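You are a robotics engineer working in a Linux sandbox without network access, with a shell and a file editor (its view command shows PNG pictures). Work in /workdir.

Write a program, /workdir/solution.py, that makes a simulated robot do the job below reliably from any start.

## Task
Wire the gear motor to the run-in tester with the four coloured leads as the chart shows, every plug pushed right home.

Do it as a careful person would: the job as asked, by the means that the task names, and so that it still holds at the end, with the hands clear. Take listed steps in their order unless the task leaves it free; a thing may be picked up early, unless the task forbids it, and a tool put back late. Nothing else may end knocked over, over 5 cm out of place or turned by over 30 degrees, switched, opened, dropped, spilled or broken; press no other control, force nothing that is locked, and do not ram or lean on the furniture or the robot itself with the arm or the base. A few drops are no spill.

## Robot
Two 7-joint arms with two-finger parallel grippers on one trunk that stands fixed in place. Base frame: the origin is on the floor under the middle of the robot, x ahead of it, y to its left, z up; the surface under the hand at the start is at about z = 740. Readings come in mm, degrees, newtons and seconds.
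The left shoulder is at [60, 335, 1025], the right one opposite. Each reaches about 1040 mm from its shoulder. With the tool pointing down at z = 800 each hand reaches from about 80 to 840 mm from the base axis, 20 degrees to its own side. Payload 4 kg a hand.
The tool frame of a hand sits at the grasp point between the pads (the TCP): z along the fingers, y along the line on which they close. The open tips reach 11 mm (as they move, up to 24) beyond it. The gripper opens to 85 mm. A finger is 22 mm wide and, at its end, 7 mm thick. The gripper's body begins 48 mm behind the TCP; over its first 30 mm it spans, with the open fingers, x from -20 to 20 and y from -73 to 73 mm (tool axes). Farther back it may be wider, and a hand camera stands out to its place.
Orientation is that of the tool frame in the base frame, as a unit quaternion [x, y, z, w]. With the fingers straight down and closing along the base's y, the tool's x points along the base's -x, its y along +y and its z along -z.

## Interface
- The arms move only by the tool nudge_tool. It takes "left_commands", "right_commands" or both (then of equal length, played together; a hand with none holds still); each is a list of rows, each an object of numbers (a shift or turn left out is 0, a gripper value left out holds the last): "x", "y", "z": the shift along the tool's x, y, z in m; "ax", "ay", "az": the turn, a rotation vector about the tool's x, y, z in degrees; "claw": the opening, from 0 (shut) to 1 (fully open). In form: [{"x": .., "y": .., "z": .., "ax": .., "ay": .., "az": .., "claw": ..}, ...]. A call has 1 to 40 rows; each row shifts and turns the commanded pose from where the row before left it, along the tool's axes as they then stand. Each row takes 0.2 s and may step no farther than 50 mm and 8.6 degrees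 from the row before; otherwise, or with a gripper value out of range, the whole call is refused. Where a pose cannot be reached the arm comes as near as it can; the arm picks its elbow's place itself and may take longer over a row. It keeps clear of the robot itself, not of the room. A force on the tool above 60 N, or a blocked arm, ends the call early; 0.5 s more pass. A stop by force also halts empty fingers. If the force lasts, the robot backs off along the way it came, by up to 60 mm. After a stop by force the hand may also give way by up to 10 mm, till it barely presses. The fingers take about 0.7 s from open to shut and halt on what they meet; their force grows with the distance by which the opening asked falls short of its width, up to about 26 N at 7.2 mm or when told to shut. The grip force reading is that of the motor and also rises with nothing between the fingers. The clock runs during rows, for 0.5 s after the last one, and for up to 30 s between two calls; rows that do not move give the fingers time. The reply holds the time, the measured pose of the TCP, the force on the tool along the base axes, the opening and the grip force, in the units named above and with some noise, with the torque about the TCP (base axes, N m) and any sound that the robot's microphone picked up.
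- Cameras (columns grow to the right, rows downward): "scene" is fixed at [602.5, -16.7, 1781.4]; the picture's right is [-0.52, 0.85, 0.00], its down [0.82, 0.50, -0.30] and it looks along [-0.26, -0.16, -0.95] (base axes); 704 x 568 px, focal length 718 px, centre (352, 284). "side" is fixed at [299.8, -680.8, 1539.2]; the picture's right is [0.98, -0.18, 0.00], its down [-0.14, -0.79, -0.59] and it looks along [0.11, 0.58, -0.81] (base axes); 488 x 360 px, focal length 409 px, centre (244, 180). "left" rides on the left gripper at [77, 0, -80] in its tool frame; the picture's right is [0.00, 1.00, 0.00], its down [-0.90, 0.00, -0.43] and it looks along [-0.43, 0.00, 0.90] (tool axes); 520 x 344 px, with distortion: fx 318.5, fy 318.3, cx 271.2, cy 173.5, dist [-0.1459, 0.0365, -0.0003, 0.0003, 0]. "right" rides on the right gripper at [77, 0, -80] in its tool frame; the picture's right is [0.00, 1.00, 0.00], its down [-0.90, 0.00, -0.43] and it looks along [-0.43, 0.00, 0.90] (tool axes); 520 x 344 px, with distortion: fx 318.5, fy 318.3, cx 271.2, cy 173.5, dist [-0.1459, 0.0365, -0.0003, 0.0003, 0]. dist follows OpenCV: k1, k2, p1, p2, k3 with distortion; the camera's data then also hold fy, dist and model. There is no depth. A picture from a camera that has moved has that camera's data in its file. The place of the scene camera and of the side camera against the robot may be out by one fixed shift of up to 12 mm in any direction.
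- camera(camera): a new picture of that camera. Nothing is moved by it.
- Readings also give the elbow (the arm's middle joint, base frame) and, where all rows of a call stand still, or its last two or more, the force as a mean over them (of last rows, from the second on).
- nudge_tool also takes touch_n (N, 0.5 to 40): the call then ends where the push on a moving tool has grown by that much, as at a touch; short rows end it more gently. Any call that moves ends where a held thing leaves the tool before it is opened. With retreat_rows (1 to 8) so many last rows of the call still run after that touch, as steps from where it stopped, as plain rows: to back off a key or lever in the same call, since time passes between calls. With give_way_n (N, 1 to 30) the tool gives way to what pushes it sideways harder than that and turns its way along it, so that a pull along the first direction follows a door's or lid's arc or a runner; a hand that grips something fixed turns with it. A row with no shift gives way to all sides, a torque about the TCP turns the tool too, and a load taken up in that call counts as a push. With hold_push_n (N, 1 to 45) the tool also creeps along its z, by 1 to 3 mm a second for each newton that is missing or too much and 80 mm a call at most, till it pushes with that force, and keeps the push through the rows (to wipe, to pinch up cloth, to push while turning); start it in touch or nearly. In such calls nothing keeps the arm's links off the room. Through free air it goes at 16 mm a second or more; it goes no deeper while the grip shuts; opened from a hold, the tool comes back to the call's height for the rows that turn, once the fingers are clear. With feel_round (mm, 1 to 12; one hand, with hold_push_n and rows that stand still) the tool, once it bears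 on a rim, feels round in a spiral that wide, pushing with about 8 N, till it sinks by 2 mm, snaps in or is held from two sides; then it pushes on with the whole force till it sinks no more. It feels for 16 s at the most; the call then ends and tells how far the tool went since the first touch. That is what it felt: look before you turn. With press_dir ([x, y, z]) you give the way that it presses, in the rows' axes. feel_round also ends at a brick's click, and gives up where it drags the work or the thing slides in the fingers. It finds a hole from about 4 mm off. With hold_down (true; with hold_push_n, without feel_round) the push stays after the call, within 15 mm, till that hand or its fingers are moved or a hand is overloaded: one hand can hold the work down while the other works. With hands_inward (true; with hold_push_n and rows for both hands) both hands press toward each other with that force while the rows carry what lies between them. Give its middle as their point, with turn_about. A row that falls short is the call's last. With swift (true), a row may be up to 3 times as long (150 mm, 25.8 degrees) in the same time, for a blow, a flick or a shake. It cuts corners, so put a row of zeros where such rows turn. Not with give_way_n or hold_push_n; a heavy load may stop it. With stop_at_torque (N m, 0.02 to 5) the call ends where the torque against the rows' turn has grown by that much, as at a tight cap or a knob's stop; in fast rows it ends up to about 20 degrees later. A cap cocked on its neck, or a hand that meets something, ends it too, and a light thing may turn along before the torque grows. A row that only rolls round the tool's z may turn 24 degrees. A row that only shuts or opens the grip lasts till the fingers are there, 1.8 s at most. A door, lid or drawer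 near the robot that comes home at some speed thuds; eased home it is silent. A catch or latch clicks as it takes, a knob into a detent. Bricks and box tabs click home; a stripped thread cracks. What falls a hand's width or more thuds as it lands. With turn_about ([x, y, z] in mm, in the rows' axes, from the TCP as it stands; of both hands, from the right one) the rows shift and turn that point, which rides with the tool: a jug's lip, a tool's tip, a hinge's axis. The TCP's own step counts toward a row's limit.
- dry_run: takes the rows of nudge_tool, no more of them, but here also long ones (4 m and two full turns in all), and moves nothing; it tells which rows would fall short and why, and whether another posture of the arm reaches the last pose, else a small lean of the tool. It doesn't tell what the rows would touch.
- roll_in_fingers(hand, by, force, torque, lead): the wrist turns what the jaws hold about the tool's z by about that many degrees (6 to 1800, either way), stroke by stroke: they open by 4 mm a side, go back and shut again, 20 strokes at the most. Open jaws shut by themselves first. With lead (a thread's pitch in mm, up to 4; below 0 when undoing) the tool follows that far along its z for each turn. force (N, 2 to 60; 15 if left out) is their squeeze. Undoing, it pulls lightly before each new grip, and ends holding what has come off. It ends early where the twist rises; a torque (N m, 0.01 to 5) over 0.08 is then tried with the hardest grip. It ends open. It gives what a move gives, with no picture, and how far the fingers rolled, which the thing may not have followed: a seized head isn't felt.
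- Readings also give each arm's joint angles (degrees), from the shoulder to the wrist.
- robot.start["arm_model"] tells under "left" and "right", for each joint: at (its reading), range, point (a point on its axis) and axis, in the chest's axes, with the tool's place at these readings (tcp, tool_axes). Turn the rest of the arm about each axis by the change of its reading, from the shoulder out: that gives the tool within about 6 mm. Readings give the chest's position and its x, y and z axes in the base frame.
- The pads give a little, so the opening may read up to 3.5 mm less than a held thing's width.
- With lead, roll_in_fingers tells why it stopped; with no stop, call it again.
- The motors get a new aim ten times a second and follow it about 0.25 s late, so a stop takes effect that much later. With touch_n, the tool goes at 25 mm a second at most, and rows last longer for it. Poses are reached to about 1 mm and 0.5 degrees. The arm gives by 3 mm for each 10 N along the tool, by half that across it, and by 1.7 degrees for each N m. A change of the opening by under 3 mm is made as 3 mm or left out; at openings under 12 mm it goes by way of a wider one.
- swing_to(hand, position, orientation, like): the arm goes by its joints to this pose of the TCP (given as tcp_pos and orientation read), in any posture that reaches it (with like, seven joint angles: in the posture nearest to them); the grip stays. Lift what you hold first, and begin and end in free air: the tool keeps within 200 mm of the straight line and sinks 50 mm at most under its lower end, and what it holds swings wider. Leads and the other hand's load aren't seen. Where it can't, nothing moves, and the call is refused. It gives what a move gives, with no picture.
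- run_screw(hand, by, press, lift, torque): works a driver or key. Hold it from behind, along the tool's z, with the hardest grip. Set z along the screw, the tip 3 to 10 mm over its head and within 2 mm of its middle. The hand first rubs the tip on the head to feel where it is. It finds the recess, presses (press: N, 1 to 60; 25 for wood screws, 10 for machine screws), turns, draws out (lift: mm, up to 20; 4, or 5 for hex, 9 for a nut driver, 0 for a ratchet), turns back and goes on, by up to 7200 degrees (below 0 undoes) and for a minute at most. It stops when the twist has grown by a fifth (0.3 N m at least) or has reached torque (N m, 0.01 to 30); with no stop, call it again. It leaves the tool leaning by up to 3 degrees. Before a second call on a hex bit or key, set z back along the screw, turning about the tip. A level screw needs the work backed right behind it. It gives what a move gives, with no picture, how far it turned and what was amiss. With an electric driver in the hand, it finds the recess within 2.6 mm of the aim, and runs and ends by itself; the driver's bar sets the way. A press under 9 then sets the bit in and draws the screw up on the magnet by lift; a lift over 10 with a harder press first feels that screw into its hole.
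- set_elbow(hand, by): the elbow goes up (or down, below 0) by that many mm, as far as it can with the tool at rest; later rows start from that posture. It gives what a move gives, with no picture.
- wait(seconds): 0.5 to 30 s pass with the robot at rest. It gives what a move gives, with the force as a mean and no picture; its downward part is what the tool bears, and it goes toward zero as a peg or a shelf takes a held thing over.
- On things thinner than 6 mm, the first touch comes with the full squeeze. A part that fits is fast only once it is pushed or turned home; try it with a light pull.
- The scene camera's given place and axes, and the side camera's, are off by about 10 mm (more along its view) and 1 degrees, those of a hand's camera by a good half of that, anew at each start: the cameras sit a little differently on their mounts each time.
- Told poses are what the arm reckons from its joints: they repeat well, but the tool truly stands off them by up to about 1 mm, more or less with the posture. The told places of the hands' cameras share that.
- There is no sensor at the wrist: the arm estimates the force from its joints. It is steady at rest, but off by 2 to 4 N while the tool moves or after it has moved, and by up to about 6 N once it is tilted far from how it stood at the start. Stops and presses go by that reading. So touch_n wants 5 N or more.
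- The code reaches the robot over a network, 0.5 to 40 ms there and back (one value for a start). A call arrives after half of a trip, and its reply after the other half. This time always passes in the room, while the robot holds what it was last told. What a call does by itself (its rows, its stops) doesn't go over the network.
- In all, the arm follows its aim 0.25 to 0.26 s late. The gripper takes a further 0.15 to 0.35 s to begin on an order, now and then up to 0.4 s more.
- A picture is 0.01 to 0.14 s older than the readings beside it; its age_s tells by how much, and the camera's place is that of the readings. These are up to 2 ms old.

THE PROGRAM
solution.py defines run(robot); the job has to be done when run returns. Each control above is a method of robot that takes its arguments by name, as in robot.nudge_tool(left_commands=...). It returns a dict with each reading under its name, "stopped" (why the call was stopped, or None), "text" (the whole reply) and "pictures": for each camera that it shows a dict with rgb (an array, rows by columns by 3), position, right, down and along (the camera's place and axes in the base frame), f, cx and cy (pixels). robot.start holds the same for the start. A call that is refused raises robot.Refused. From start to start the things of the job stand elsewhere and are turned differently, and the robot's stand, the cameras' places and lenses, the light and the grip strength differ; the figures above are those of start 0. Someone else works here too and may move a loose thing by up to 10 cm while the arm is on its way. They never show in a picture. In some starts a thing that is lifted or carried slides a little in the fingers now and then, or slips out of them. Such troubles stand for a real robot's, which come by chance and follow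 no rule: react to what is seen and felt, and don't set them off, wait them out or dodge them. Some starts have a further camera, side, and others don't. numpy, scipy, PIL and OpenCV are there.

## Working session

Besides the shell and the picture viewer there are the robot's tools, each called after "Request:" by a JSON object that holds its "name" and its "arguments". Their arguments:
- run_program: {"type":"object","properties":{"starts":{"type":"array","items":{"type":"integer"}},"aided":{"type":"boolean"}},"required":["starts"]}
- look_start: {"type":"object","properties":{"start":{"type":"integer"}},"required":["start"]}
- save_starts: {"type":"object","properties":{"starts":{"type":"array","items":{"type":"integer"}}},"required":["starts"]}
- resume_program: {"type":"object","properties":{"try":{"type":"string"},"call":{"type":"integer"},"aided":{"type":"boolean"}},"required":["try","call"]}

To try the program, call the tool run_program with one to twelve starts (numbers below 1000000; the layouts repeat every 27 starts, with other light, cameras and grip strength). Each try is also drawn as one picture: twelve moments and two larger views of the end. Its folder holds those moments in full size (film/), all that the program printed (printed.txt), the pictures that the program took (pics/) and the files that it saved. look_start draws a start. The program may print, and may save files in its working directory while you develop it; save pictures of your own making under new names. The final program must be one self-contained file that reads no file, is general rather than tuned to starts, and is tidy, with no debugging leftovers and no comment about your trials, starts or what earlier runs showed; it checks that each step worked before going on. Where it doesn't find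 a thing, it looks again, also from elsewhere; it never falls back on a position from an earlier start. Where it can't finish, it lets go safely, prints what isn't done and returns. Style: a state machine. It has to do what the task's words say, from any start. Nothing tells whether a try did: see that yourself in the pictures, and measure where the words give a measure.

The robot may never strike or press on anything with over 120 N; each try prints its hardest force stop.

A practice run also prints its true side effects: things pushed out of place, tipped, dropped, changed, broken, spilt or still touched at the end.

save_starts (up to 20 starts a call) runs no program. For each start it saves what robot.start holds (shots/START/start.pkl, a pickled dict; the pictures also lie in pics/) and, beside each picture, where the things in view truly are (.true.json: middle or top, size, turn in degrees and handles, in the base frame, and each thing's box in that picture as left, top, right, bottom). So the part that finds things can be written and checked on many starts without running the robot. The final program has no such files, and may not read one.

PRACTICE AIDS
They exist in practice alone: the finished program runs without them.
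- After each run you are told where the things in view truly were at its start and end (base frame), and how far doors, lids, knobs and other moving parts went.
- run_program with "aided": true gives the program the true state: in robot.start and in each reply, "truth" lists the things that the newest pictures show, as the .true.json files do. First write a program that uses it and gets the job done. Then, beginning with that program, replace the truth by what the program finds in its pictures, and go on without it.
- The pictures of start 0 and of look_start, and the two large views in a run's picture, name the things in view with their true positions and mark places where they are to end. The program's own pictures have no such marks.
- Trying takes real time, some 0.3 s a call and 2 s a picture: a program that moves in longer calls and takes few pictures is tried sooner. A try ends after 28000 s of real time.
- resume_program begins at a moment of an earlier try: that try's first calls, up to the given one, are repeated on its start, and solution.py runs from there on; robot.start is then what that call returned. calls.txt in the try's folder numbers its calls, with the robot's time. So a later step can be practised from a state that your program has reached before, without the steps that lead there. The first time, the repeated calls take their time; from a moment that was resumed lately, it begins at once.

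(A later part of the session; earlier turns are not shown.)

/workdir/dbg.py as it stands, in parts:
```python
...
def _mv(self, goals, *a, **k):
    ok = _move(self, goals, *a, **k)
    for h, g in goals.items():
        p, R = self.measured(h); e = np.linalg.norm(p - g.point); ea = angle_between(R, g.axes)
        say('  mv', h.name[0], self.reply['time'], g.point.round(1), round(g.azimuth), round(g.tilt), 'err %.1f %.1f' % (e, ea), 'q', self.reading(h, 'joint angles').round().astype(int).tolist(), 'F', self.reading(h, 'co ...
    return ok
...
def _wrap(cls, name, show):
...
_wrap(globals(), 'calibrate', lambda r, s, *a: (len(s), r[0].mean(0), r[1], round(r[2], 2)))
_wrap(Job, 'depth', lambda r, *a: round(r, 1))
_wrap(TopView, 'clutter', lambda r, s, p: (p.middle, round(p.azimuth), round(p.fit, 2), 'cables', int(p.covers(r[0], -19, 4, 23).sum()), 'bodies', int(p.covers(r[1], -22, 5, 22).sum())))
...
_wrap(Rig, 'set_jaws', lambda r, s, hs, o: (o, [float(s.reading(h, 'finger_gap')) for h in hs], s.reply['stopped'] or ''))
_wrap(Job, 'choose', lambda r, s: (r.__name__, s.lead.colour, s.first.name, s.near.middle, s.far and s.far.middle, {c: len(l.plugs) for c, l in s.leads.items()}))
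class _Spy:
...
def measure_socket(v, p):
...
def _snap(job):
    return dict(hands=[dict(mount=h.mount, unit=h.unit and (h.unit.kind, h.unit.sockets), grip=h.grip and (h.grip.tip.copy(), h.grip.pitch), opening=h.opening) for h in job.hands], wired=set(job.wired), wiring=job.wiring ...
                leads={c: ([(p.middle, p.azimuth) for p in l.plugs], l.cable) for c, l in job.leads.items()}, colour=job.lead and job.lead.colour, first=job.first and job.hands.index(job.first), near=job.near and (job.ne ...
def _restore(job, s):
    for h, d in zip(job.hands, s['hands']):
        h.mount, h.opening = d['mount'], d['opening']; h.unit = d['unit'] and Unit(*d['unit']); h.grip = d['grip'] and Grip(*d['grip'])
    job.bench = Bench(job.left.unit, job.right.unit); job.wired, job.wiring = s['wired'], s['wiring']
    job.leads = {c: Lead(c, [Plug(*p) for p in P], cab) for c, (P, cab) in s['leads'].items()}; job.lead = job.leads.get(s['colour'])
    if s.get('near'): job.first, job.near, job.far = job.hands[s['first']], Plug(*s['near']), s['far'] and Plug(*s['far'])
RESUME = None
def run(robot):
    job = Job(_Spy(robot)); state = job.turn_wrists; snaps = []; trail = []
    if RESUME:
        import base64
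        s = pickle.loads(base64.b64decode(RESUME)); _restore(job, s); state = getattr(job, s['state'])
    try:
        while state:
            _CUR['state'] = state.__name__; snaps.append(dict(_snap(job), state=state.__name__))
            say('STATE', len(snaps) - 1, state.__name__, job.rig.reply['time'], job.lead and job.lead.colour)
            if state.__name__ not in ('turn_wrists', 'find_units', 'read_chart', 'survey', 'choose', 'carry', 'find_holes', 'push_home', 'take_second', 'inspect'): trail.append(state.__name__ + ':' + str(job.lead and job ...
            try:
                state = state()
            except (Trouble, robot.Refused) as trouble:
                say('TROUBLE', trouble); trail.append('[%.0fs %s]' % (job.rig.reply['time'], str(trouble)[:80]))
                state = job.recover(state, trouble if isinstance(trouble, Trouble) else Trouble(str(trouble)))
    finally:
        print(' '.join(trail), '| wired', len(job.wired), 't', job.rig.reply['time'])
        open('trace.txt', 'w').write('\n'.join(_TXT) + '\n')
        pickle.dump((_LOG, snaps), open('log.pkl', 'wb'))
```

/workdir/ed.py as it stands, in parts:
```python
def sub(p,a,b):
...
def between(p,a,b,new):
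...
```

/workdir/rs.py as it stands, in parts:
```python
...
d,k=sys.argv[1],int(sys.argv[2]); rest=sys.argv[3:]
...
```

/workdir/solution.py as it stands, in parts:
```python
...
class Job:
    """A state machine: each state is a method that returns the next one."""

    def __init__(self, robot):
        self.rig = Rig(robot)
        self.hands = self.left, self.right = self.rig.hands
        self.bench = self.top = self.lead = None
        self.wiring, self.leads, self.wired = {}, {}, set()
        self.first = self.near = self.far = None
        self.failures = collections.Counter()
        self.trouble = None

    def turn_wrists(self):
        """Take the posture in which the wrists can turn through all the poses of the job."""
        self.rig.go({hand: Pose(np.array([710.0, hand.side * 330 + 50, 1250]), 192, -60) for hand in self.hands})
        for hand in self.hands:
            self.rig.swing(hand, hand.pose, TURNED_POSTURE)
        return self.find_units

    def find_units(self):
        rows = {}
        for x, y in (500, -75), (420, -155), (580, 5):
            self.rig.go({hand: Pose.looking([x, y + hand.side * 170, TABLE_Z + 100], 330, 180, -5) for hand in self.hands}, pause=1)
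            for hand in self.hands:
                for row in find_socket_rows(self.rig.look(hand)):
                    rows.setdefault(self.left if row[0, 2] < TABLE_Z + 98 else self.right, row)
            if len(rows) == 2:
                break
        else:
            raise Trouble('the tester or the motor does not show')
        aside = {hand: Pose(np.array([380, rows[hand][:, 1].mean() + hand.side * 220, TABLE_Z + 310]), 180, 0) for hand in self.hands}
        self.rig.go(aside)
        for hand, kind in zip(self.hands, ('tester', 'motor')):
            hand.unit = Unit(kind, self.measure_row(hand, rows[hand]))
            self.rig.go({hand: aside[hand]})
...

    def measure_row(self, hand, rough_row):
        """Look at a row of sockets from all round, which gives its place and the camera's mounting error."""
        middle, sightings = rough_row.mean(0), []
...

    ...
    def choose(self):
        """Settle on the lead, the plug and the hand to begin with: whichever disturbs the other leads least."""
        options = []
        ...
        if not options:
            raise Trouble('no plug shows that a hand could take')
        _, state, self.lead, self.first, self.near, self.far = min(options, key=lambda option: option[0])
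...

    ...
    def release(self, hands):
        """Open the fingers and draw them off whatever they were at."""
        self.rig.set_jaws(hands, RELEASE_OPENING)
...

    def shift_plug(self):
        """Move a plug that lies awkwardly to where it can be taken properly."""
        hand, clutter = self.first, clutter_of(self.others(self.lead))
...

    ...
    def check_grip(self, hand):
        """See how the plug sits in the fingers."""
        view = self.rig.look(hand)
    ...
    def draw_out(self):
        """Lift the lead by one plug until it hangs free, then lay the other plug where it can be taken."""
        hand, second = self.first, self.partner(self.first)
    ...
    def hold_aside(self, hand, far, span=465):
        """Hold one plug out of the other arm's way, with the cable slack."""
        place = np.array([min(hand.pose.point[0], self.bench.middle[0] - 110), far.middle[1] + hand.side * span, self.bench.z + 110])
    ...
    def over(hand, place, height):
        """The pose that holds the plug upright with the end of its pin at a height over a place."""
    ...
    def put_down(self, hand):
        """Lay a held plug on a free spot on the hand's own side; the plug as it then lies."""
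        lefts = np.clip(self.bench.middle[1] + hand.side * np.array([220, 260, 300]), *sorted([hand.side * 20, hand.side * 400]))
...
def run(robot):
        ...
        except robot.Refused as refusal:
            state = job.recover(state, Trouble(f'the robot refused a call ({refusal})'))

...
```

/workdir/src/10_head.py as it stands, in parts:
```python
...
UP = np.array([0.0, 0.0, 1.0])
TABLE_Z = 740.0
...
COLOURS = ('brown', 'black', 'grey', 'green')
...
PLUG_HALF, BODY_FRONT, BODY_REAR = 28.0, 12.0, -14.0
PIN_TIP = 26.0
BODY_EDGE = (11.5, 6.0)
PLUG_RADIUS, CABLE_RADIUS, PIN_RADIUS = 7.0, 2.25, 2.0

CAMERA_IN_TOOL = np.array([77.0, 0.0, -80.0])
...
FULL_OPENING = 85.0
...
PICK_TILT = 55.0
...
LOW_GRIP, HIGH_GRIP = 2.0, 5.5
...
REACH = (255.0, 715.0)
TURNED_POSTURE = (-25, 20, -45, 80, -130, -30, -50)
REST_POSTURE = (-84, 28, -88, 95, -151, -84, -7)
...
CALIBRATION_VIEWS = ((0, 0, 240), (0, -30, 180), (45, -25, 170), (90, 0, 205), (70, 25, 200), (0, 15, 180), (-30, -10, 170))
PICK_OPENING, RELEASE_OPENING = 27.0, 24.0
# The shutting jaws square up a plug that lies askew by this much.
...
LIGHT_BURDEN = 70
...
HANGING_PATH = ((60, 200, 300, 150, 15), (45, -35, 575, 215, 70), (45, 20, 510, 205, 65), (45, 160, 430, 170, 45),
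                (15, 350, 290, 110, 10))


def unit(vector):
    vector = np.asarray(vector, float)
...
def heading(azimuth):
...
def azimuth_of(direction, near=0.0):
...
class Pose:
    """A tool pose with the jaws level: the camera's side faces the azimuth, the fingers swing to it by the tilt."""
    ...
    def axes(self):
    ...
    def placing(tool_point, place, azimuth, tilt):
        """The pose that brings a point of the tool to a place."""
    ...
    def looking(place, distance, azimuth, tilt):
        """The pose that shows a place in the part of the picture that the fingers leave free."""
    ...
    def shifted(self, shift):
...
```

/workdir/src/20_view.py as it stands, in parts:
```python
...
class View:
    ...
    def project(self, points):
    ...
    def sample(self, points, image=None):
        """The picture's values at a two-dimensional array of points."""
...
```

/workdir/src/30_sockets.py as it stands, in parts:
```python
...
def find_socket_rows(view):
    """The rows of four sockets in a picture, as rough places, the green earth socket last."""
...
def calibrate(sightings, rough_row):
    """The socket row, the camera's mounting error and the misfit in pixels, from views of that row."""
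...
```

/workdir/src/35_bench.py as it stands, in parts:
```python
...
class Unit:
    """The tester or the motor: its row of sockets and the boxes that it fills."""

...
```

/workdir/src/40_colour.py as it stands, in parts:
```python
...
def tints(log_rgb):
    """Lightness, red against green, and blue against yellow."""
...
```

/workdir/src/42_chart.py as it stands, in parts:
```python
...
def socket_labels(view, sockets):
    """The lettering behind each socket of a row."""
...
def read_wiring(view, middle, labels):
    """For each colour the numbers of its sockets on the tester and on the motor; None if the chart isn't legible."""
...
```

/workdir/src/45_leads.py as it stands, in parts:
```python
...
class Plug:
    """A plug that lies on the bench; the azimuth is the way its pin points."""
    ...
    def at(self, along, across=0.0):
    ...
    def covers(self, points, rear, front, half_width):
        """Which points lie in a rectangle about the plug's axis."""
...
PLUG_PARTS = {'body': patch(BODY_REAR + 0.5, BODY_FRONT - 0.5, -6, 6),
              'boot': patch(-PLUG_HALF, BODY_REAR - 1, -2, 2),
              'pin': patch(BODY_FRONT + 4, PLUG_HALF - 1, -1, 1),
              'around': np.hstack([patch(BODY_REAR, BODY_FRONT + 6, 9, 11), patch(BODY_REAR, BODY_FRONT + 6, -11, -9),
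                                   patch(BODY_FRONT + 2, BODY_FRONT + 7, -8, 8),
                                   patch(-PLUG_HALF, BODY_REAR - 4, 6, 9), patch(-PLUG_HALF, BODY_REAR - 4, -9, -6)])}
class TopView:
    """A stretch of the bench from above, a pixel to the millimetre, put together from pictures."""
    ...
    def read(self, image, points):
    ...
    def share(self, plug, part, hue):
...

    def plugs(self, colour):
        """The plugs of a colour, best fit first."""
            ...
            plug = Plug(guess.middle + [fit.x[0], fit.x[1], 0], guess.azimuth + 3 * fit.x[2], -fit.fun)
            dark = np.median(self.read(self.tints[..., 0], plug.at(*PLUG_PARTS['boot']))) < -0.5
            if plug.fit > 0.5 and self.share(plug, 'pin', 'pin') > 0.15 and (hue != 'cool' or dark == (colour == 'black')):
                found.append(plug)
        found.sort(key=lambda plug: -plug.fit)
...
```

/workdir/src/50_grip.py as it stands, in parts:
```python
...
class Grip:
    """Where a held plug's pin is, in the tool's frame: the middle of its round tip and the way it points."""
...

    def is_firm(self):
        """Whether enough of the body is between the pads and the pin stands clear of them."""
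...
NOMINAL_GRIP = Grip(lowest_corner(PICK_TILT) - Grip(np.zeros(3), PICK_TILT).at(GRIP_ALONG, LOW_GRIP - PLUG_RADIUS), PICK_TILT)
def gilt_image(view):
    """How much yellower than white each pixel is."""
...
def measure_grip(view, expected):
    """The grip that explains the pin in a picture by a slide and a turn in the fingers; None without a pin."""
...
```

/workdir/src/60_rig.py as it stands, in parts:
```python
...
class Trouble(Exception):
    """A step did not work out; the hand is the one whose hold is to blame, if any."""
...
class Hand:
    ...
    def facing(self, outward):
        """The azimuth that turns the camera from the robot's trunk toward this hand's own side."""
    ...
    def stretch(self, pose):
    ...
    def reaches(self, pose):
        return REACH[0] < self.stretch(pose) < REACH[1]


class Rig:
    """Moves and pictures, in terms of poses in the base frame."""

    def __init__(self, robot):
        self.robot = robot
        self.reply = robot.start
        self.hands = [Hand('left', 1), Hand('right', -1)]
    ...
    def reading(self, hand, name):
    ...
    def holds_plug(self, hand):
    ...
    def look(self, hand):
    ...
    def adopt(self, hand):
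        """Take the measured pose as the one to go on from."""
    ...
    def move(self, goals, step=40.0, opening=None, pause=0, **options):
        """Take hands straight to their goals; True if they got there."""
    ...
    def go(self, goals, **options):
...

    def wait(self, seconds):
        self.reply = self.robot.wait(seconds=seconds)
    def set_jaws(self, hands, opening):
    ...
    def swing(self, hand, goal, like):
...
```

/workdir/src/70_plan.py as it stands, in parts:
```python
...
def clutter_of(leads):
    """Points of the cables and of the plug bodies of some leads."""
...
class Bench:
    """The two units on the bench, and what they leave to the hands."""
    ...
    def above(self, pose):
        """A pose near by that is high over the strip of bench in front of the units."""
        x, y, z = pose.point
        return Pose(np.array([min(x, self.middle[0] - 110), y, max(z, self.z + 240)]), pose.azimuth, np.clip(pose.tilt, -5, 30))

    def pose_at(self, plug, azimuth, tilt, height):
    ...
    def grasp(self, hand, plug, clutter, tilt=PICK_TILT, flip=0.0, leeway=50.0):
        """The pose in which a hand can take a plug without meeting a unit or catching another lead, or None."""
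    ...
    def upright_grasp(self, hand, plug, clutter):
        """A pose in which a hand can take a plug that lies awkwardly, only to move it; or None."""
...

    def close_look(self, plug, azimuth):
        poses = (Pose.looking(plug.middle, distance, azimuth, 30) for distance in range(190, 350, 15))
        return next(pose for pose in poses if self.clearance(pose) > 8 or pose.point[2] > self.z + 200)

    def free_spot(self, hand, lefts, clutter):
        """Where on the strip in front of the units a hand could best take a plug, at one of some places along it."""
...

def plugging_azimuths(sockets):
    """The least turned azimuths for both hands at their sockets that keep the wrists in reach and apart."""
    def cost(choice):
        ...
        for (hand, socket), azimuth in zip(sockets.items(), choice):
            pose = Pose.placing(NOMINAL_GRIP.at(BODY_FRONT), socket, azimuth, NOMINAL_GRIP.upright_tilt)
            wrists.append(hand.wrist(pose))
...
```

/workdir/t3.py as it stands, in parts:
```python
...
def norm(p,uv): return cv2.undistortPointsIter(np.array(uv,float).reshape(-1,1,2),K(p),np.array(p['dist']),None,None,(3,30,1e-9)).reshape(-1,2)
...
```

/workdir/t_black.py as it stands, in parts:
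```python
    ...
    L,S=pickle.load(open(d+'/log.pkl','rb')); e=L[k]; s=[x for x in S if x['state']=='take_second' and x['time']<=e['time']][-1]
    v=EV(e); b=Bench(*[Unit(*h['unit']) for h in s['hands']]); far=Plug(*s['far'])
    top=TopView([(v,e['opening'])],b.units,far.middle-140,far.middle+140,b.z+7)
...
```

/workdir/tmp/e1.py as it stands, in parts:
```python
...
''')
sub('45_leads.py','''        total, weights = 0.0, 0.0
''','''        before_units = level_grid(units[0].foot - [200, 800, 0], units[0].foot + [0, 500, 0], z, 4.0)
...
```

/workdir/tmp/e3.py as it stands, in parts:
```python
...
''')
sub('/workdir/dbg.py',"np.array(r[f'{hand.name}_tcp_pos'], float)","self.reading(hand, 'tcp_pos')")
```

```bash
cd /workdir && cp -r src tmp/src_bak1 && cat > src/55_seating.py <<'E'
# ---------------------------------------------------------------- a plug in its socket

def upright_patch(view, socket, ahead, half_width, low, high):
    """Points of an upright rectangle that faces the camera from over a socket."""
    toward = unit((view.position - socket) * [1, 1, 0])
    across, up = np.meshgrid(np.arange(-half_width, half_width + 0.1, 0.5), np.arange(low, high + 0.1, 0.5))
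    return socket + toward * ahead + across[..., None] * np.cross(UP, toward) + up[..., None] * UP


def bare_panel(view, socket):
    """How much of the panel shows where the body of a plug would hide it."""
    image = tints(np.log(cv2.GaussianBlur(view.rgb, (0, 0), 0.6) + 10))
    panel = np.median(view.sample(upright_patch(view, socket, 13, 9, 0, 0), image), (0, 1))
    body = view.sample(upright_patch(view, socket, PLUG_RADIUS, 4.5, 8, 14), image)
    return np.all(np.abs(body - panel) < [0.2, 0.08, 0.08], -1).mean()


def bare_pin(view, socket):
    """How much a gilt pin stands out between a socket and the body of its plug."""
    strip = view.sample(upright_patch(view, socket, 0, 5, 1, 8), gilt_image(view))
    return (strip[:, 8:13].mean(1) - strip[:, [0, -1]].max(1)).max()


def seating(view, socket):
    """Whether the plug of a socket is 'home', stands 'proud' of it or is 'missing', seen from low down."""
    if bare_panel(view, socket) > 0.1:
        return 'missing'
    return 'proud' if bare_pin(view, socket) > 0.06 else 'home'


E
cat > src/80_job.py <<'E'
# ---------------------------------------------------------------- the job

class Job:
    """A state machine: each state is a method that returns the next one."""

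    def __init__(self, robot):
        self.rig = Rig(robot)
        self.hands = self.left, self.right = self.rig.hands
        self.bench = self.top = self.wiring = None
        self.leads, self.wired = {}, set()
        self.colour = self.first = self.near = self.far = self.seats = None
        self.failures = collections.Counter()
        self.trouble = self.troubled_state = None

    # ---- getting to know the bench

    def turn_wrists(self):
        """Take the posture in which the wrists can turn through all the poses of the job."""
        poses = {hand: Pose(np.array([710.0, hand.side * 330 + 50, 1250]), 192, -60) for hand in self.hands}
        self.rig.go(poses)
        for hand in self.hands:
            self.rig.swing(hand, poses[hand], TURNED_POSTURE)
        return self.find_units

    def find_units(self):
        rows = {}
        for x, y in (500, -75), (420, -155), (580, 5), (420, 5), (580, -155):
            self.rig.go({hand: Pose.looking([x, y + hand.side * 170, TABLE_Z + 100], 330, 180, -5) for hand in self.hands}, pause=1)
            for hand in self.hands:
                for row in find_socket_rows(self.rig.look(hand)):
                    rows.setdefault(self.left if row[0, 2] < TABLE_Z + 98 else self.right, row)
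            if len(rows) == 2:
                break
        else:
            raise Trouble('the tester or the motor does not show')
        aside = {hand: Pose(np.array([380, rows[hand][:, 1].mean() + hand.side * 220, TABLE_Z + 310]), 180, 0) for hand in self.hands}
        self.rig.go(aside)
        for hand, kind in zip(self.hands, ('tester', 'motor')):
            hand.unit = self.measure_unit(hand, kind, rows[hand])
            self.rig.go({hand: aside[hand]})
        self.bench = Bench(self.left.unit, self.right.unit)
        return self.read_chart

    def measure_unit(self, hand, kind, rough_row):
        """Look at a row of sockets from all round, which gives its place and the camera's mounting error."""
        middle, sightings = rough_row.mean(0), []
        for outward, tilt, distance in CALIBRATION_VIEWS:
            pose = Pose.looking(middle, distance + 12 * (self.failures.total() % 4), hand.facing(outward), tilt)
            if not (hand.reaches(pose) and self.rig.move({hand: pose}, pause=1)):
                continue
            view = self.rig.look(hand)
            for row in find_socket_rows(view):
                sockets = [measure_socket(view, place) for place in row]
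                if np.linalg.norm(row.mean(0) - middle) < 50 and all(socket is not None for socket in sockets):
                    sightings.append((view, view.project(np.array(sockets))))
        if len(sightings) < 4:
            raise Trouble(f'the sockets of the {kind} show in too few pictures')
        row, hand.mount, misfit = calibrate(sightings, rough_row)
        if misfit > 1.0:
            raise Trouble(f'the pictures of the {kind} do not agree')
        return Unit(kind, row, socket_labels(sightings[0][0], row))

    def read_chart(self):
        """Match the names on the chart, which stands behind the units, with those at the sockets."""
        sheet = self.bench.place(240, 0, 150)
        for hand, left, distance in CHART_VIEWS:
            hand = self.hands[hand]
            self.rig.go({hand: Pose.looking(sheet + [0, left, 0], distance, 180, -42)}, pause=1)
            self.wiring = read_wiring(self.rig.look(hand), sheet, [each.labels for each in self.bench.units])
            self.rest([hand])
            if self.wiring:
                return self.survey
        raise Trouble('the chart is not legible')

    def survey(self):
        """Find the leads that are still to be wired; after a trouble, from other places."""
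        self.rest(self.hands)
        ahead, aside, up = SURVEY_VIEWS[self.failures[self.choose] % len(SURVEY_VIEWS)]
        shots = []
        for spots in (330, -110), (110, -330):
            self.rig.go({hand: Pose.placing(CAMERA_IN_TOOL, self.bench.place(ahead, left + aside, up), 180, 13)
                         for hand, left in zip(self.hands, spots)}, pause=1)
            shots += [(self.rig.look(hand), hand.opening) for hand in self.hands]
        self.top = TopView(shots, self.bench.units, self.bench.place(-290, -560, 0), self.bench.place(60, 560, 0), self.bench.z + 5)
        found = (self.top.lead(colour) for colour in COLOURS if colour not in self.wired)
        self.leads = {lead.colour: lead for lead in found if lead}
        return self.choose

    def choose(self):
        """Settle on the lead, the plug and the hand to begin with: whichever disturbs the other leads least."""
        options = []
        for colour, lead in self.leads.items():
            clutter = clutter_of(self.others(colour))
            burden = max([self.top.burden(lead, other) for other in self.others(colour)], default=0)
            for hand, near in itertools.product(self.hands, lead.plugs):
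                far = next((plug for plug in lead.plugs if plug is not near), None)
                if not (far and burden <= LIGHT_BURDEN and hand.side * (near.middle - far.middle)[1] > 380
                        and self.bench.grasp(self.partner(hand), far, clutter)):
                    far = None
                cost = burden + 250 * self.failures[colour, hand] + 5 * near.covers(clutter[0], -40, 30, 23).any()
                if self.bench.grasp(hand, near, clutter):
                    options.append((cost + (0 if far else 100), self.take_first, colour, hand, near, far))
                elif self.bench.upright_grasp(hand, near, clutter):
                    options.append((cost + 700 - 0.1 * hand.side * near.middle[1], self.shift_plug, colour, hand, near, None))
        if not options:
            raise Trouble('no plug shows that a hand could take')
        _, state, self.colour, self.first, self.near, self.far = min(options, key=lambda option: option[0])
        self.rest([self.partner(self.first)])
        return state

    # ---- taking up a lead

    def shift_plug(self):
        """Move a plug that lies awkwardly to where it can be taken properly."""
        hand, clutter = self.first, clutter_of(self.others(self.colour))
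        self.failures[self.colour, hand] += 1
        pose = self.bench.upright_grasp(hand, self.near, clutter)
        self.rig.go({hand: self.bench.above(pose)})
        self.rig.go({hand: Pose(np.r_[pose.point[:2], hand.pose.point[2]], pose.azimuth, pose.tilt)}, opening=PICK_OPENING)
        self.shut_on_plug(hand, pose)
        self.rig.go({hand: pose.shifted(UP * 30)}, step=15)
        taker = self.left if heading(self.near.azimuth)[1] > 0 else self.right
        spot = self.bench.free_spot(taker, self.near.middle[1] - taker.side * np.array([0, 20, 40]), clutter)
        turn = azimuth_of(heading(spot.azimuth), self.near.azimuth) - self.near.azimuth
        self.set_down(hand, self.bench.pose_at(spot, pose.azimuth + turn, pose.tilt, HIGH_GRIP))
        return self.survey

    def take_first(self):
        self.take_plug(self.first, self.near)
        return self.take_second if self.far else self.draw_out

    def draw_out(self):
        """Lift the lead by one plug until it hangs free, then lay the other plug where it can be taken."""
        hand, second = self.first, self.partner(self.first)
        self.far = self.bench.free_spot(second, hand.side * np.array([-60, -30, 0]), clutter_of(self.others(self.colour)))
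        foot = self.far.middle - UP * PLUG_RADIUS - [0, hand.side * 30, 0]
        self.rig.go({hand: self.bench.above(hand.pose)}, step=25)
        for ahead, aside, up, outward, tilt in HANGING_PATH:
            self.rig.go({hand: Pose(foot + [ahead, hand.side * aside, up], hand.facing(outward), tilt)}, step=25, pause=2)
        return self.take_second

    def take_second(self):
        self.hold_aside(self.first, self.far, 465)
        self.take_plug(self.partner(self.first), self.far)
        return self.carry

    # ---- plugging it in

    def carry(self):
        self.approach(self.sockets(self.colour))
        self.rig.go({hand: hand.over(socket, 25) for hand, socket in self.sockets(self.colour).items()}, step=25, pause=1)
        return self.find_holes

    def find_holes(self):
        for hand, socket in self.sockets(self.colour).items():
            self.find_hole(hand, socket)
        return self.push_home

    def push_home(self):
        """The arm is springy, so aiming beyond the seat gives a firm push; it is eased again before letting go."""
        for hand, socket in self.sockets(self.colour).items():
            aim = hand.pose.shifted(-UP * (np.clip(PIN_LENGTH - hand.depth_in(socket), 0, 12) + OVERPUSH))
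            self.rig.move({hand: aim}, step=2, pause=2)
            depth, sprung = hand.depth_in(socket), (hand.pose.point - aim.point)[2]
            if not self.rig.reply['stopped']:
                self.rig.move({hand: hand.pose.shifted(UP * max(sprung - 1, 0))}, step=3)
            if depth < PIN_LENGTH - 3.5:
                raise Trouble(f'the {self.colour} plug does not go home', hand)
        self.release(self.hands)
        return self.inspect

    def inspect(self):
        self.seats = {hand: seating(self.rig.look(hand), socket) for hand, socket in self.sockets(self.colour).items()}
        if set(self.seats.values()) != {'home'}:
            return self.take_again
        self.wired.add(self.colour)
        return self.survey if len(self.wired) < len(COLOURS) else self.inspect_all

    def inspect_all(self):
        """Come back with free hands and see that every plug is still home."""
        self.rest(self.hands)
        middles = {hand: hand.unit.middle for hand in self.hands}
        self.approach(middles, RELEASE_OPENING)
        self.rig.go({hand: withdrawn(seated_pose(middle + UP * 10, hand.pose.azimuth)) for hand, middle in middles.items()}, pause=1)
        views = {hand: self.rig.look(hand) for hand in self.hands}
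        for self.colour in COLOURS:
            self.seats = {hand: seating(views[hand], socket) for hand, socket in self.sockets(self.colour).items()}
            if set(self.seats.values()) != {'home'}:
                self.wired.remove(self.colour)
                return self.take_again
        return self.finish

    def take_again(self):
        """Take hold of the standing plugs of a lead that isn't home, to push once more or to begin anew."""
        if not self.count_failure(self.take_again):
            return self.finish
        self.approach(self.sockets(self.colour), RELEASE_OPENING)
        poses = {hand: seated_pose(socket + UP * 5 * (self.seats[hand] == 'proud'), hand.pose.azimuth)
                 for hand, socket in self.sockets(self.colour).items() if self.seats[hand] != 'missing'}
        for hand, pose in poses.items():
            self.rig.go({hand: withdrawn(pose)})
            self.rig.go({hand: pose}, step=5, pause=1, touch_n=12)
            self.rig.set_jaws([hand], 0)
            hand.grip = NOMINAL_GRIP
        if not all(map(self.rig.holds_plug, self.hands)):
            raise Trouble(f'a {self.colour} plug is out of its socket')
        return self.push_home

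    # ---- troubles and the end

    def recover(self, state, trouble):
        """The state to go on with after a trouble."""
        self.trouble, self.troubled_state = trouble, state
        print('Trouble:', trouble)
        if state == self.finish:
            return self.finish if self.count_failure(state) or self.failures[state] < 3 else self.report
        if not self.count_failure(state):
            return self.finish
        return self.regroup if self.wiring else state

    def count_failure(self, state):
        """Note a failure; False once there were too many to go on."""
        self.failures.update([state, self.colour, (self.colour, self.first)])
        self.patience -= 1
        return self.patience > 0

    def regroup(self):
        """Free the hands that have no proper hold and go on with what is left."""
        holders = self.holders()
        blamed, attempt = self.trouble.hand, self.failures[self.colour] % 3
        if len(holders) == 1 and blamed not in holders and self.troubled_state == self.take_second and attempt == 1:
            return self.take_second
        self.lift(holders)
        if len(holders) == 2:
            loose = blamed or self.hands[attempt % 2]
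            self.first, self.far = self.partner(loose), self.put_down(loose)
            return self.take_second
        if holders and blamed not in holders and attempt:
            self.first = holders[0]
            return self.draw_out
        if holders:
            self.put_down(holders[0])
        return self.survey

    def finish(self):
        """Lay down whatever is still held and take the hands clear."""
        if self.bench:
            holders = self.holders()
            self.lift(holders)
            for hand in holders:
                self.put_down(hand)
            self.rest(self.hands)
        return self.report

    def report(self):
        undone = [colour for colour in COLOURS if colour not in self.wired]
        print(f"Not done: these leads are not wired: {', '.join(undone)}." if undone else 'All four leads are wired as the chart shows.')

    # ---- steps that the states are made of

    def partner(self, hand):
        return self.left if hand is self.right else self.right

    def others(self, colour):
        return [lead for lead in self.leads.values() if lead.colour != colour]

    def sockets(self, colour):
        return {hand: hand.unit.sockets[number] for hand, number in zip(self.hands, self.wiring[colour])}

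    def rest(self, hands, opening=FULL_OPENING):
        """Put hands aside, with the elbows where the joints have most room."""
        poses = {hand: Pose(np.array([380.0, hand.side * 480, TABLE_Z + 320]), 180, 0) for hand in hands}
        self.rig.move({hand: self.bench.above(hand.pose) for hand in hands})
        self.rig.move(poses, opening=opening)
        for hand in hands:
            if np.abs(self.rig.reading(hand, 'joint angles') - REST_POSTURE).max() > 12:
                self.rig.swing(hand, poses[hand], REST_POSTURE)
            if hand.opening != opening:
                self.rig.set_jaws([hand], opening)

    def look_at(self, hand, plug, distance):
        """The bench round a plug, as the hand sees it on its way to take that plug."""
        planned = self.bench.grasp(hand, plug, clutter_of([]))
        pose = self.bench.close_look(plug, planned.azimuth if planned else hand.facing(90), distance)
        self.rig.go({hand: pose.shifted(UP * max(self.bench.z + 220 - pose.point[2], 0))}, opening=PICK_OPENING)
        self.rig.go({hand: pose}, pause=1)
        return TopView([(self.rig.look(hand), hand.opening)], self.bench.units,
                       plug.middle - 0.75 * distance, plug.middle + 0.75 * distance, self.bench.z + PLUG_RADIUS)

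    def sight_plug(self, hand, expected):
        """A plug as it lies now, seen from close by, and the clutter round it."""
        aims = [(expected, CLOSE_LOOK)] + [(Plug(expected.at(along), expected.azimuth), WIDE_LOOK) for along in (-70, 50)]
        for _ in range(5):
            aim, distance = aims.pop(0)
            top = self.look_at(hand, aim, distance)
            plug = min(top.plugs(self.colour), key=lambda plug: np.linalg.norm(plug.middle - expected.middle), default=None)
            if plug and distance == CLOSE_LOOK and np.linalg.norm(plug.middle - aim.middle) < 30:
                return plug, top.clutter(plug)
            if plug:
                aims = [(plug, CLOSE_LOOK)]
            if not aims:
                break
        raise Trouble(f'the {self.colour} plug is not where it lay')

    def take_plug(self, hand, expected):
        plug, clutter = self.sight_plug(hand, expected)
        pose = self.bench.grasp(hand, plug, clutter)
        if not pose:
            raise Trouble(f'the {self.colour} plug does not lie free')
        self.shut_on_plug(hand, pose)
        tip = plug.middle + heading(pose.azimuth) * PIN_TIP
        hand.grip = Grip((tip - hand.pose.point) @ hand.axes * [1, 0, 1], hand.pose.tilt)
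        self.rig.go({hand: pose.shifted(UP * 50)}, step=20, pause=1)
        self.check_grip(hand)

    def shut_on_plug(self, hand, pose):
        self.rig.go({hand: pose.shifted(UP * 22)}, opening=PICK_OPENING, pause=1)
        self.rig.go({hand: pose}, step=4, pause=1, touch_n=9)
        self.rig.set_jaws([hand], 0)
        if not self.rig.holds_plug(hand):
            raise Trouble(f'the fingers missed the {self.colour} plug')

    def check_grip(self, hand):
        """See how the plug sits in the fingers."""
        view = self.rig.look(hand)
        grip = measure_grip(view, hand.grip)
        if not (grip and grip.is_firm() and self.rig.holds_plug(hand)):
            raise Trouble(f'the {hand.name} hand has no proper hold of the {self.colour} plug', hand)
        hand.grip = grip
        return view

    def hold_aside(self, hand, far, span):
        """Hold one plug out of the other arm's way, with the cable slack."""
        place = np.array([min(hand.pose.point[0], self.bench.middle[0] - 110), far.middle[1] + hand.side * span, self.bench.z + 110])
        self.rig.go({hand: Pose(place, hand.facing(70), -10)}, step=30)

    def approach(self, places, opening=None):
        """Bring both hands high in front of places on their units."""
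        self.rig.go({hand: Pose(np.r_[(places[hand] + heading(azimuth) * 105)[:2], self.bench.z + 230], azimuth, -10)
                     for hand, azimuth in plugging_azimuths(places).items()}, step=25, opening=opening)

    def find_hole(self, hand, place):
        """Lower the pin into its socket; if it lands beside the hole, feel for that."""
        for _ in range(3):
            view = self.check_grip(hand)
            socket = measure_socket(view, place)
            socket = place if socket is None else socket
            self.rig.go({hand: hand.over(socket, 5)}, step=10, pause=2)
            self.rig.move({hand: hand.over(socket, -10)}, step=1.0, touch_n=11)
            landing = hand.depth_in(socket)
            if landing < PIN_ENTERED:
                self.rig.feel_round(hand)
            if hand.depth_in(socket) > max(PIN_ENTERED, min(landing + 3, 6)) and self.rig.holds_plug(hand):
                return
            hand.grip = hand.grip.landed(landing)
            self.rig.go({hand: hand.pose.shifted(UP * 8)}, step=4)
            self.rig.go({hand: hand.over(socket, 25)}, step=10, pause=1)
        raise Trouble(f'the {self.colour} pin does not find its socket', hand)

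    def set_down(self, hand, pose):
        self.rig.go({hand: pose.shifted(UP * 25)}, step=25)
        self.rig.move({hand: pose}, step=4, touch_n=7)
        self.release([hand])

    def release(self, hands):
        """Open the fingers and draw them off whatever they were at."""
        self.rig.set_jaws(hands, RELEASE_OPENING)
        self.rig.move({hand: withdrawn(hand.pose) if hand.pose.point[2] > self.bench.z + 70 else hand.pose.shifted(UP * 25)
                       for hand in hands}, step=15, pause=1)

    def holders(self):
        """The hands that hold a plug, once the others are put aside."""
        self.rig.wait(1.0)
        holders = [hand for hand in self.hands if self.rig.holds_plug(hand)]
        for hand in self.hands:
            if hand not in holders and hand.opening < FULL_OPENING:
                self.release([hand])
                self.rest([hand])
        return holders

    def lift(self, holders):
        """Draw held plugs up, out of their sockets if they are in any, and bring them in front of the units."""
        for hand in holders:
            self.rig.move({hand: hand.pose.shifted(UP * 35)}, step=6)
        if holders:
            self.rig.move({hand: self.bench.above(hand.pose) for hand in holders}, step=25)

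    def put_down(self, hand):
        """Lay a held plug on a free spot on the hand's own side; the plug as it then lies."""
        lefts = hand.side * np.clip(hand.side * self.bench.middle[1] + np.array([220, 260, 300]), 20, 400)
        spot = self.bench.free_spot(hand, lefts, clutter_of(self.others(self.colour)))
        pose = self.bench.pose_at(spot, spot.azimuth, PICK_TILT, HIGH_GRIP)
        if self.rig.holds_plug(self.partner(hand)):
            self.hold_aside(self.partner(hand), spot, 400)
        elif not self.rig.move({hand: self.bench.above(pose)}, step=25):
            self.rest([hand], 0)
        self.rig.go({hand: self.bench.above(pose)}, step=25)
        self.set_down(hand, pose)
        return spot


def run(robot):
    job = Job(robot)
    state = job.turn_wrists
    while state:
        try:
            state = state()
        except Trouble as trouble:
            state = job.recover(state, trouble)
        except robot.Refused as refusal:
            state = job.recover(state, Trouble(f'the robot refused a call ({refusal})'))
E
python3 --version; grep -n "def holds_plug" -A3 src/60_rig.py
```

```text
Python 3.13.15
52:    def holds_plug(self, hand):
53-        return hand.opening == 0 and abs(self.reading(hand, 'finger_gap') - 2 * PLUG_RADIUS) < 2.5
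54-
55-    def look(self, hand):
```

```bash
cd /workdir && cat > tmp/e5.py <<'E'
import sys; sys.path.insert(0,'/workdir')
from ed import *
J='80_job.py'
sub(J,'''        self.leads, self.wired = {}, set()
        self.colour = self.first = self.near = self.far = self.seats = None
        self.failures = collections.Counter()
''','''        self.leads, self.wired = {}, {}
        self.colour = self.first = self.near = self.far = None
        self.failures, self.pushes = collections.Counter(), collections.Counter()
        self.patience = PATIENCE
''')
sub(J,"12 * (self.failures.total() % 4)","12 * (self.failures[self.find_units] % 4)")
sub(J,'''        for hand, left, distance in CHART_VIEWS:
            hand = self.hands[hand]
''','''        for left, distance in CHART_VIEWS:
            hand = self.left if left > 0 else self.right
''')
sub(J,'''        self.rest(self.hands)
        ahead, aside''','''        self.rest(self.hands)
        if len(self.wired) == len(COLOURS):
            return self.inspect_all
        ahead, aside''')
sub(J,'''    def carry(self):
''','''    def carry(self):
        self.pushes[self.colour] = 0
''')
sub(J,'''        for hand, socket in self.sockets(self.colour).items():
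            aim =''','''        self.pushes[self.colour] += 1
        for hand, socket in self.sockets(self.colour).items():
            aim =''')
sub(J,"if depth < PIN_LENGTH - 3.5:","if depth < PIN_LENGTH - 4:")
between(J,'    def inspect(self):','    def regroup','''    def inspect(self):
        views = {hand: self.rig.look(hand) for hand in self.hands}
        return self.survey if self.is_finished(self.colour, views) else self.take_again

    def inspect_all(self):
        """Come back with free hands and see that every plug is still home."""
        middles = {hand: hand.unit.middle for hand in self.hands}
        self.approach(middles, RELEASE_OPENING)
        self.rig.go({hand: withdrawn(seated_pose(middle + UP * 10, hand.pose.azimuth)) for hand, middle in middles.items()}, pause=1)
        views = {hand: self.rig.look(hand) for hand in self.hands}
        self.colour = next((colour for colour in COLOURS if not self.is_finished(colour, views)), None)
        return self.take_again if self.colour else self.finish

    def take_again(self):
        """Take hold of the standing plugs of a lead that isn't home, to push once more or to begin anew."""
        del self.wired[self.colour]
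        self.approach(self.sockets(self.colour), RELEASE_OPENING)
        for hand, socket in self.sockets(self.colour).items():
            pose = seated_pose(socket + UP * 3, hand.pose.azimuth)
            self.rig.go({hand: withdrawn(pose)})
            self.rig.go({hand: pose}, step=5, pause=1, touch_n=12)
            self.rig.set_jaws([hand], 0)
            hand.grip = NOMINAL_GRIP
        if not all(map(self.rig.holds_plug, self.hands)):
            raise Trouble(f'a {self.colour} plug is out of its socket')
        return self.push_home

    # ---- troubles and the end

    def recover(self, state, trouble):
        """The state to go on with after a trouble."""
        print('Trouble:', trouble)
        self.trouble, self.troubled_state = trouble, state
        self.failures.update([state, self.colour, (self.colour, self.first)])
        self.patience -= 1
        if state == self.finish and self.failures[state] > 2:
            return self.let_go
        if state == self.finish or self.patience <= 0:
            return self.finish
        return self.regroup if self.wiring else state

''')
between(J,'    def report','    # ---- steps','''    def let_go(self):
        self.rig.set_jaws(self.hands, FULL_OPENING)
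        return self.report

    def report(self):
        undone = [colour for colour in COLOURS if not self.wired.get(colour)]
        if undone:
            print(f"Not done: these leads were not seen to be home at both ends: {', '.join(undone)}.")
        else:
            print('All four leads are wired as the chart shows.')

''')
sub(J,'''    def set_down(self''','''    def is_finished(self, colour, views):
        """Note whether both plugs of a lead are home; True also where more pushing would not help."""
        self.wired[colour] = all(is_home(views[hand], socket) for hand, socket in self.sockets(colour).items())
        return self.wired[colour] or self.pushes[colour] >= 3

    def set_down(self''')
between('55_seating.py','def seating',None,'''def is_home(view, socket):
    """Whether a plug stands in a socket with none of its pin showing, as seen from low down."""
    return bare_panel(view, socket) < 0.1 and bare_pin(view, socket) < 0.06


''')
sub('50_grip.py','''    def is_firm''','''    def landed(self, depth):
        """The grip that looks the same to the camera, given that the pin met the panel at this supposed depth."""
        ray = unit(self.tip - CAMERA_IN_TOOL)
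        return Grip(self.tip - ray * np.clip(depth / (ray @ self.axis), -7, 7), self.pitch)

    def is_firm''')
sub('60_rig.py','''        return REACH[0] < self.stretch(pose) < REACH[1]
''','''        return REACH[0] < self.stretch(pose) < REACH[1]

    def over(self, place, height):
        """The pose that holds the plug upright with the end of its pin at a height over a place."""
        return Pose.placing(self.grip.at(PLUG_HALF), place + UP * height, self.pose.azimuth, self.grip.upright_tilt)

    def depth_in(self, socket):
        return socket[2] - (self.pose.point + self.axes @ self.grip.at(PLUG_HALF))[2]
''')
sub('60_rig.py','''    def wait(self''','''    def feel_round(self, hand):
        """Rub a pin round on the panel until it sinks into its hole."""
        self.reply = self.robot.nudge_tool(**{f'{hand.name}_commands': [{}] * 3}, feel_round=8, hold_push_n=11,
                                           press_dir=(hand.axes.T @ -UP).tolist())
        self.adopt(hand)

    def wait(self''')
sub('35_bench.py','''sockets):
        self.kind, self.sockets = kind, sockets''','''sockets, labels):
        self.sockets, self.labels = sockets, labels''')
sub('35_bench.py','its row of sockets and the boxes','its row of sockets, their labels and the boxes')
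P='70_plan.py'
sub(P,"max(z, self.z + 240)","np.clip(z, self.z + 240, self.z + 320)")
sub(P,'''    def close_look(self, plug, azimuth):
        poses = (Pose.looking(plug.middle, distance, azimuth, 30) for distance in range(190, 350, 15))
''','''    def close_look(self, plug, azimuth, nearest):
        poses = (Pose.looking(plug.middle, distance, azimuth, 30) for distance in itertools.count(nearest, 15))
''')
sub(P,'''def plugging_azimuths''','''def seated_pose(socket, azimuth):
    """The pose of a hand that holds a plug which is home in a socket."""
    return Pose.placing(NOMINAL_GRIP.at(BODY_FRONT), socket, azimuth, NOMINAL_GRIP.upright_tilt)


def withdrawn(pose):
    """A pose drawn back from a standing plug."""
    return pose.shifted(UP * 25 + heading(pose.azimuth) * 35)


def plugging_azimuths''')
sub(P,"pose = Pose.placing(NOMINAL_GRIP.at(BODY_FRONT), socket, azimuth, NOMINAL_GRIP.upright_tilt)","pose = seated_pose(socket, azimuth)")
sub('45_leads.py','''            dark = np.median(self.read(self.tints[..., 0], plug.at(*PLUG_PARTS['boot']))) < -0.5
            if plug.fit > 0.5 and self.share(plug, 'pin', 'pin') > 0.15 and (hue != 'cool' or dark == (colour == 'black')):
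''','''            if plug.fit > 0.5 and self.share(plug, 'pin', 'pin') > 0.15 and (hue != 'cool' or self.shade(plug) == colour):
''')
sub('45_leads.py','''    def plugs(self, colour):''','''    def shade(self, plug):
        """Black or grey, as told by the boot, which glares less than the body; None if that is hidden."""
        boot = plug.at(*PLUG_PARTS['boot'])
        if self.read(self.bench, boot).mean() < 0.7:
            return None
        return 'black' if np.median(self.read(self.tints[..., 0], boot)) < -0.5 else 'grey'

    def plugs(self, colour):''')
H='10_head.py'
sub(H,"PIN_TIP = 26.0\n","PIN_TIP = 26.0\nPIN_LENGTH, PIN_ENTERED = 16.0, 4.5\nOVERPUSH = 9.5\n")
sub(H,"PICK_OPENING, RELEASE","""# Place to the left of the middle and distance of each look at the chart.
CHART_VIEWS = ((20, 420), (-70, 400), (130, 400), (-20, 330), (70, 330))
# Where the cameras stand to look over the leads: ahead of, left of and above the middle of the bench.
SURVEY_VIEWS = ((-145, 0, 340), (-190, 60, 380), (-100, -60, 380))
CLOSE_LOOK, WIDE_LOOK = 190, 280
PICK_OPENING, RELEASE""")
sub(H,"(15, 350, 290, 110, 10))\n","(15, 350, 290, 110, 10))\n# The number of troubles after which the job is given up.\nPATIENCE = 30\n")
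D='/workdir/dbg.py'
sub(D,"_wrap(Job, 'depth',","_wrap(globals(), 'bare_panel', lambda r, *a: round(r, 2)); _wrap(globals(), 'bare_pin', lambda r, *a: round(r, 3)); _wrap(globals(), 'read_wiring', lambda r, *a: r)\n_wrap(Rig, 'feel_round', lambda r, s, h: (s.reply['time'], h.pose, s.reply['stopped'], [l for l in s.reply['text'].split(chr(10)) if not l.startswith(('left', 'right', 'chest', 'time'))]))\n_wrap(Hand, 'depth_in',")
sub(D,"s.lead.colour, s.first.name","s.colour, s.first.name")
sub(D,"(h.unit.kind, h.unit.sockets)","(('tester', 'motor')[h is job.right], h.unit.sockets)")
sub(D,"wired=set(job.wired)","wired=dict(job.wired)")
sub(D,"colour=job.lead and job.lead.colour","colour=job.colour")
sub(D,"Unit(*d['unit'])","Unit(*d['unit'], None)")
sub(D,"job.wired, job.wiring = s['wired'], s['wiring']","job.wired, job.wiring = dict.fromkeys(s['wired'], True), s['wiring']")
sub(D,"job.lead = job.leads.get(s['colour'])","job.colour = s['colour']")
s=open(D).read().replace("job.lead and job.lead.colour","job.colour").replace("'take_second', 'inspect')","'take_second', 'inspect', 'inspect_all', 'finish', 'report', 'g', 'take_first', 'regroup')").replace("; trail.append('[%.0fs %s]' % (job.rig.reply['time'], str(trouble)[:80]))","; trail.append('[%.0fs]' % job.rig.reply['time'])")
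s=s.replace("RESUME = None","RESUME = None\nPATIENCE = 8"); open(D,'w').write(s)
E
python3 tmp/e5.py; sed -i "s/Unit(\*h\['unit'\])/Unit(*h['unit'],None)/" t_black.py; cat > exp4.py <<'E'
_ph = Job.push_home
def push_home(self):
    if _CUR.get('done'): return _ph(self)
    _CUR['done'] = 1
    for hand, socket in self.sockets(self.colour).items():
        self.rig.move({hand: hand.pose.shifted(-UP * 4)}, step=1, pause=2); hand.depth_in(socket)
    self.release(self.hands)
    return self.inspect
Job.push_home = push_home
def survey(self):
    self.rest(self.hands); self.wired = dict.fromkeys(COLOURS, True)
    return self.inspect_all
Job.survey = survey
_ta = Job.take_again
def take_again(self):
    return _ta(self) if self.colour == 'black' else self.finish
Job.take_again = take_again
E
python3 rs.py runs/019_start7 21 exp4.py
```

```text
find_holes call ['195', '243.9', 's', 'nudge_tool']
```

Request:
{"name": "resume_program", "arguments": {"try": "019_start7", "call": 195, "aided": true}}

```text
start 7: the program ran to its end; ended at 335 s after 60 calls; force stops 0; side effects: none; picture: runs/023_start7/film.png
truly, at the start (base frame, mm): brown test lead middle [360.0, 30.0, 743.0]; brown test plug middle [352.0, 303.0, 747.0], turned 85.0 degrees; brown test plug middle [367.0, -243.0, 747.0], turned 96.0 degrees; black test lead middle [271.0, -140.0, 743.0]; black test plug middle [275.0, 133.0, 747.0], turned 82.0 degrees; black test plug middle [260.0, -413.0, 747.0], turned 91.0 degrees; grey test lead middle [294.0, 56.0, 743.0]; grey test plug middle [289.0, 329.0, 747.0], turned 85.0 degrees; grey test plug middle [300.0, -217.0, 747.0], turned 83.0 degrees; green test lead middle [348.0, -100.0, 743.0]; green test plug middle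 [342.0, 173.0, 747.0], turned 74.0 degrees; green test plug middle [355.0, -373.0, 747.0], turned 96.0 degrees; wiring chart middle [739.0, -140.0, 873.0], turned -96.0 degrees
truly, at the end (base frame, mm): brown test lead middle [556.0, -12.0, 927.0]; brown test plug middle [479.0, 132.0, 822.0], turned 0.0 degrees; brown test plug middle [491.0, -168.0, 880.0], turned -179.0 degrees; black test lead middle [540.0, -61.0, 935.0]; black test plug middle [479.0, 94.0, 822.0], turned 89.0 degrees; black test plug middle [491.0, -244.0, 880.0], turned -179.0 degrees; grey test lead middle [295.0, 56.0, 743.0]; grey test plug middle [289.0, 329.0, 747.0], turned 66.0 degrees; grey test plug middle [300.0, -217.0, 747.0], turned 76.0 degrees; green test lead middle [348.0, -100.0, 743.0]; green test plug middle [342.0, 173.0, 747.0], turned 79.0 degrees; green test plug middle [355.0, -373.0, 747.0], turned 96.0 degrees
Not done: these leads were not seen to be home at both ends: grey.
take_again:black take_again:grey | wired 4 t 334.7
```

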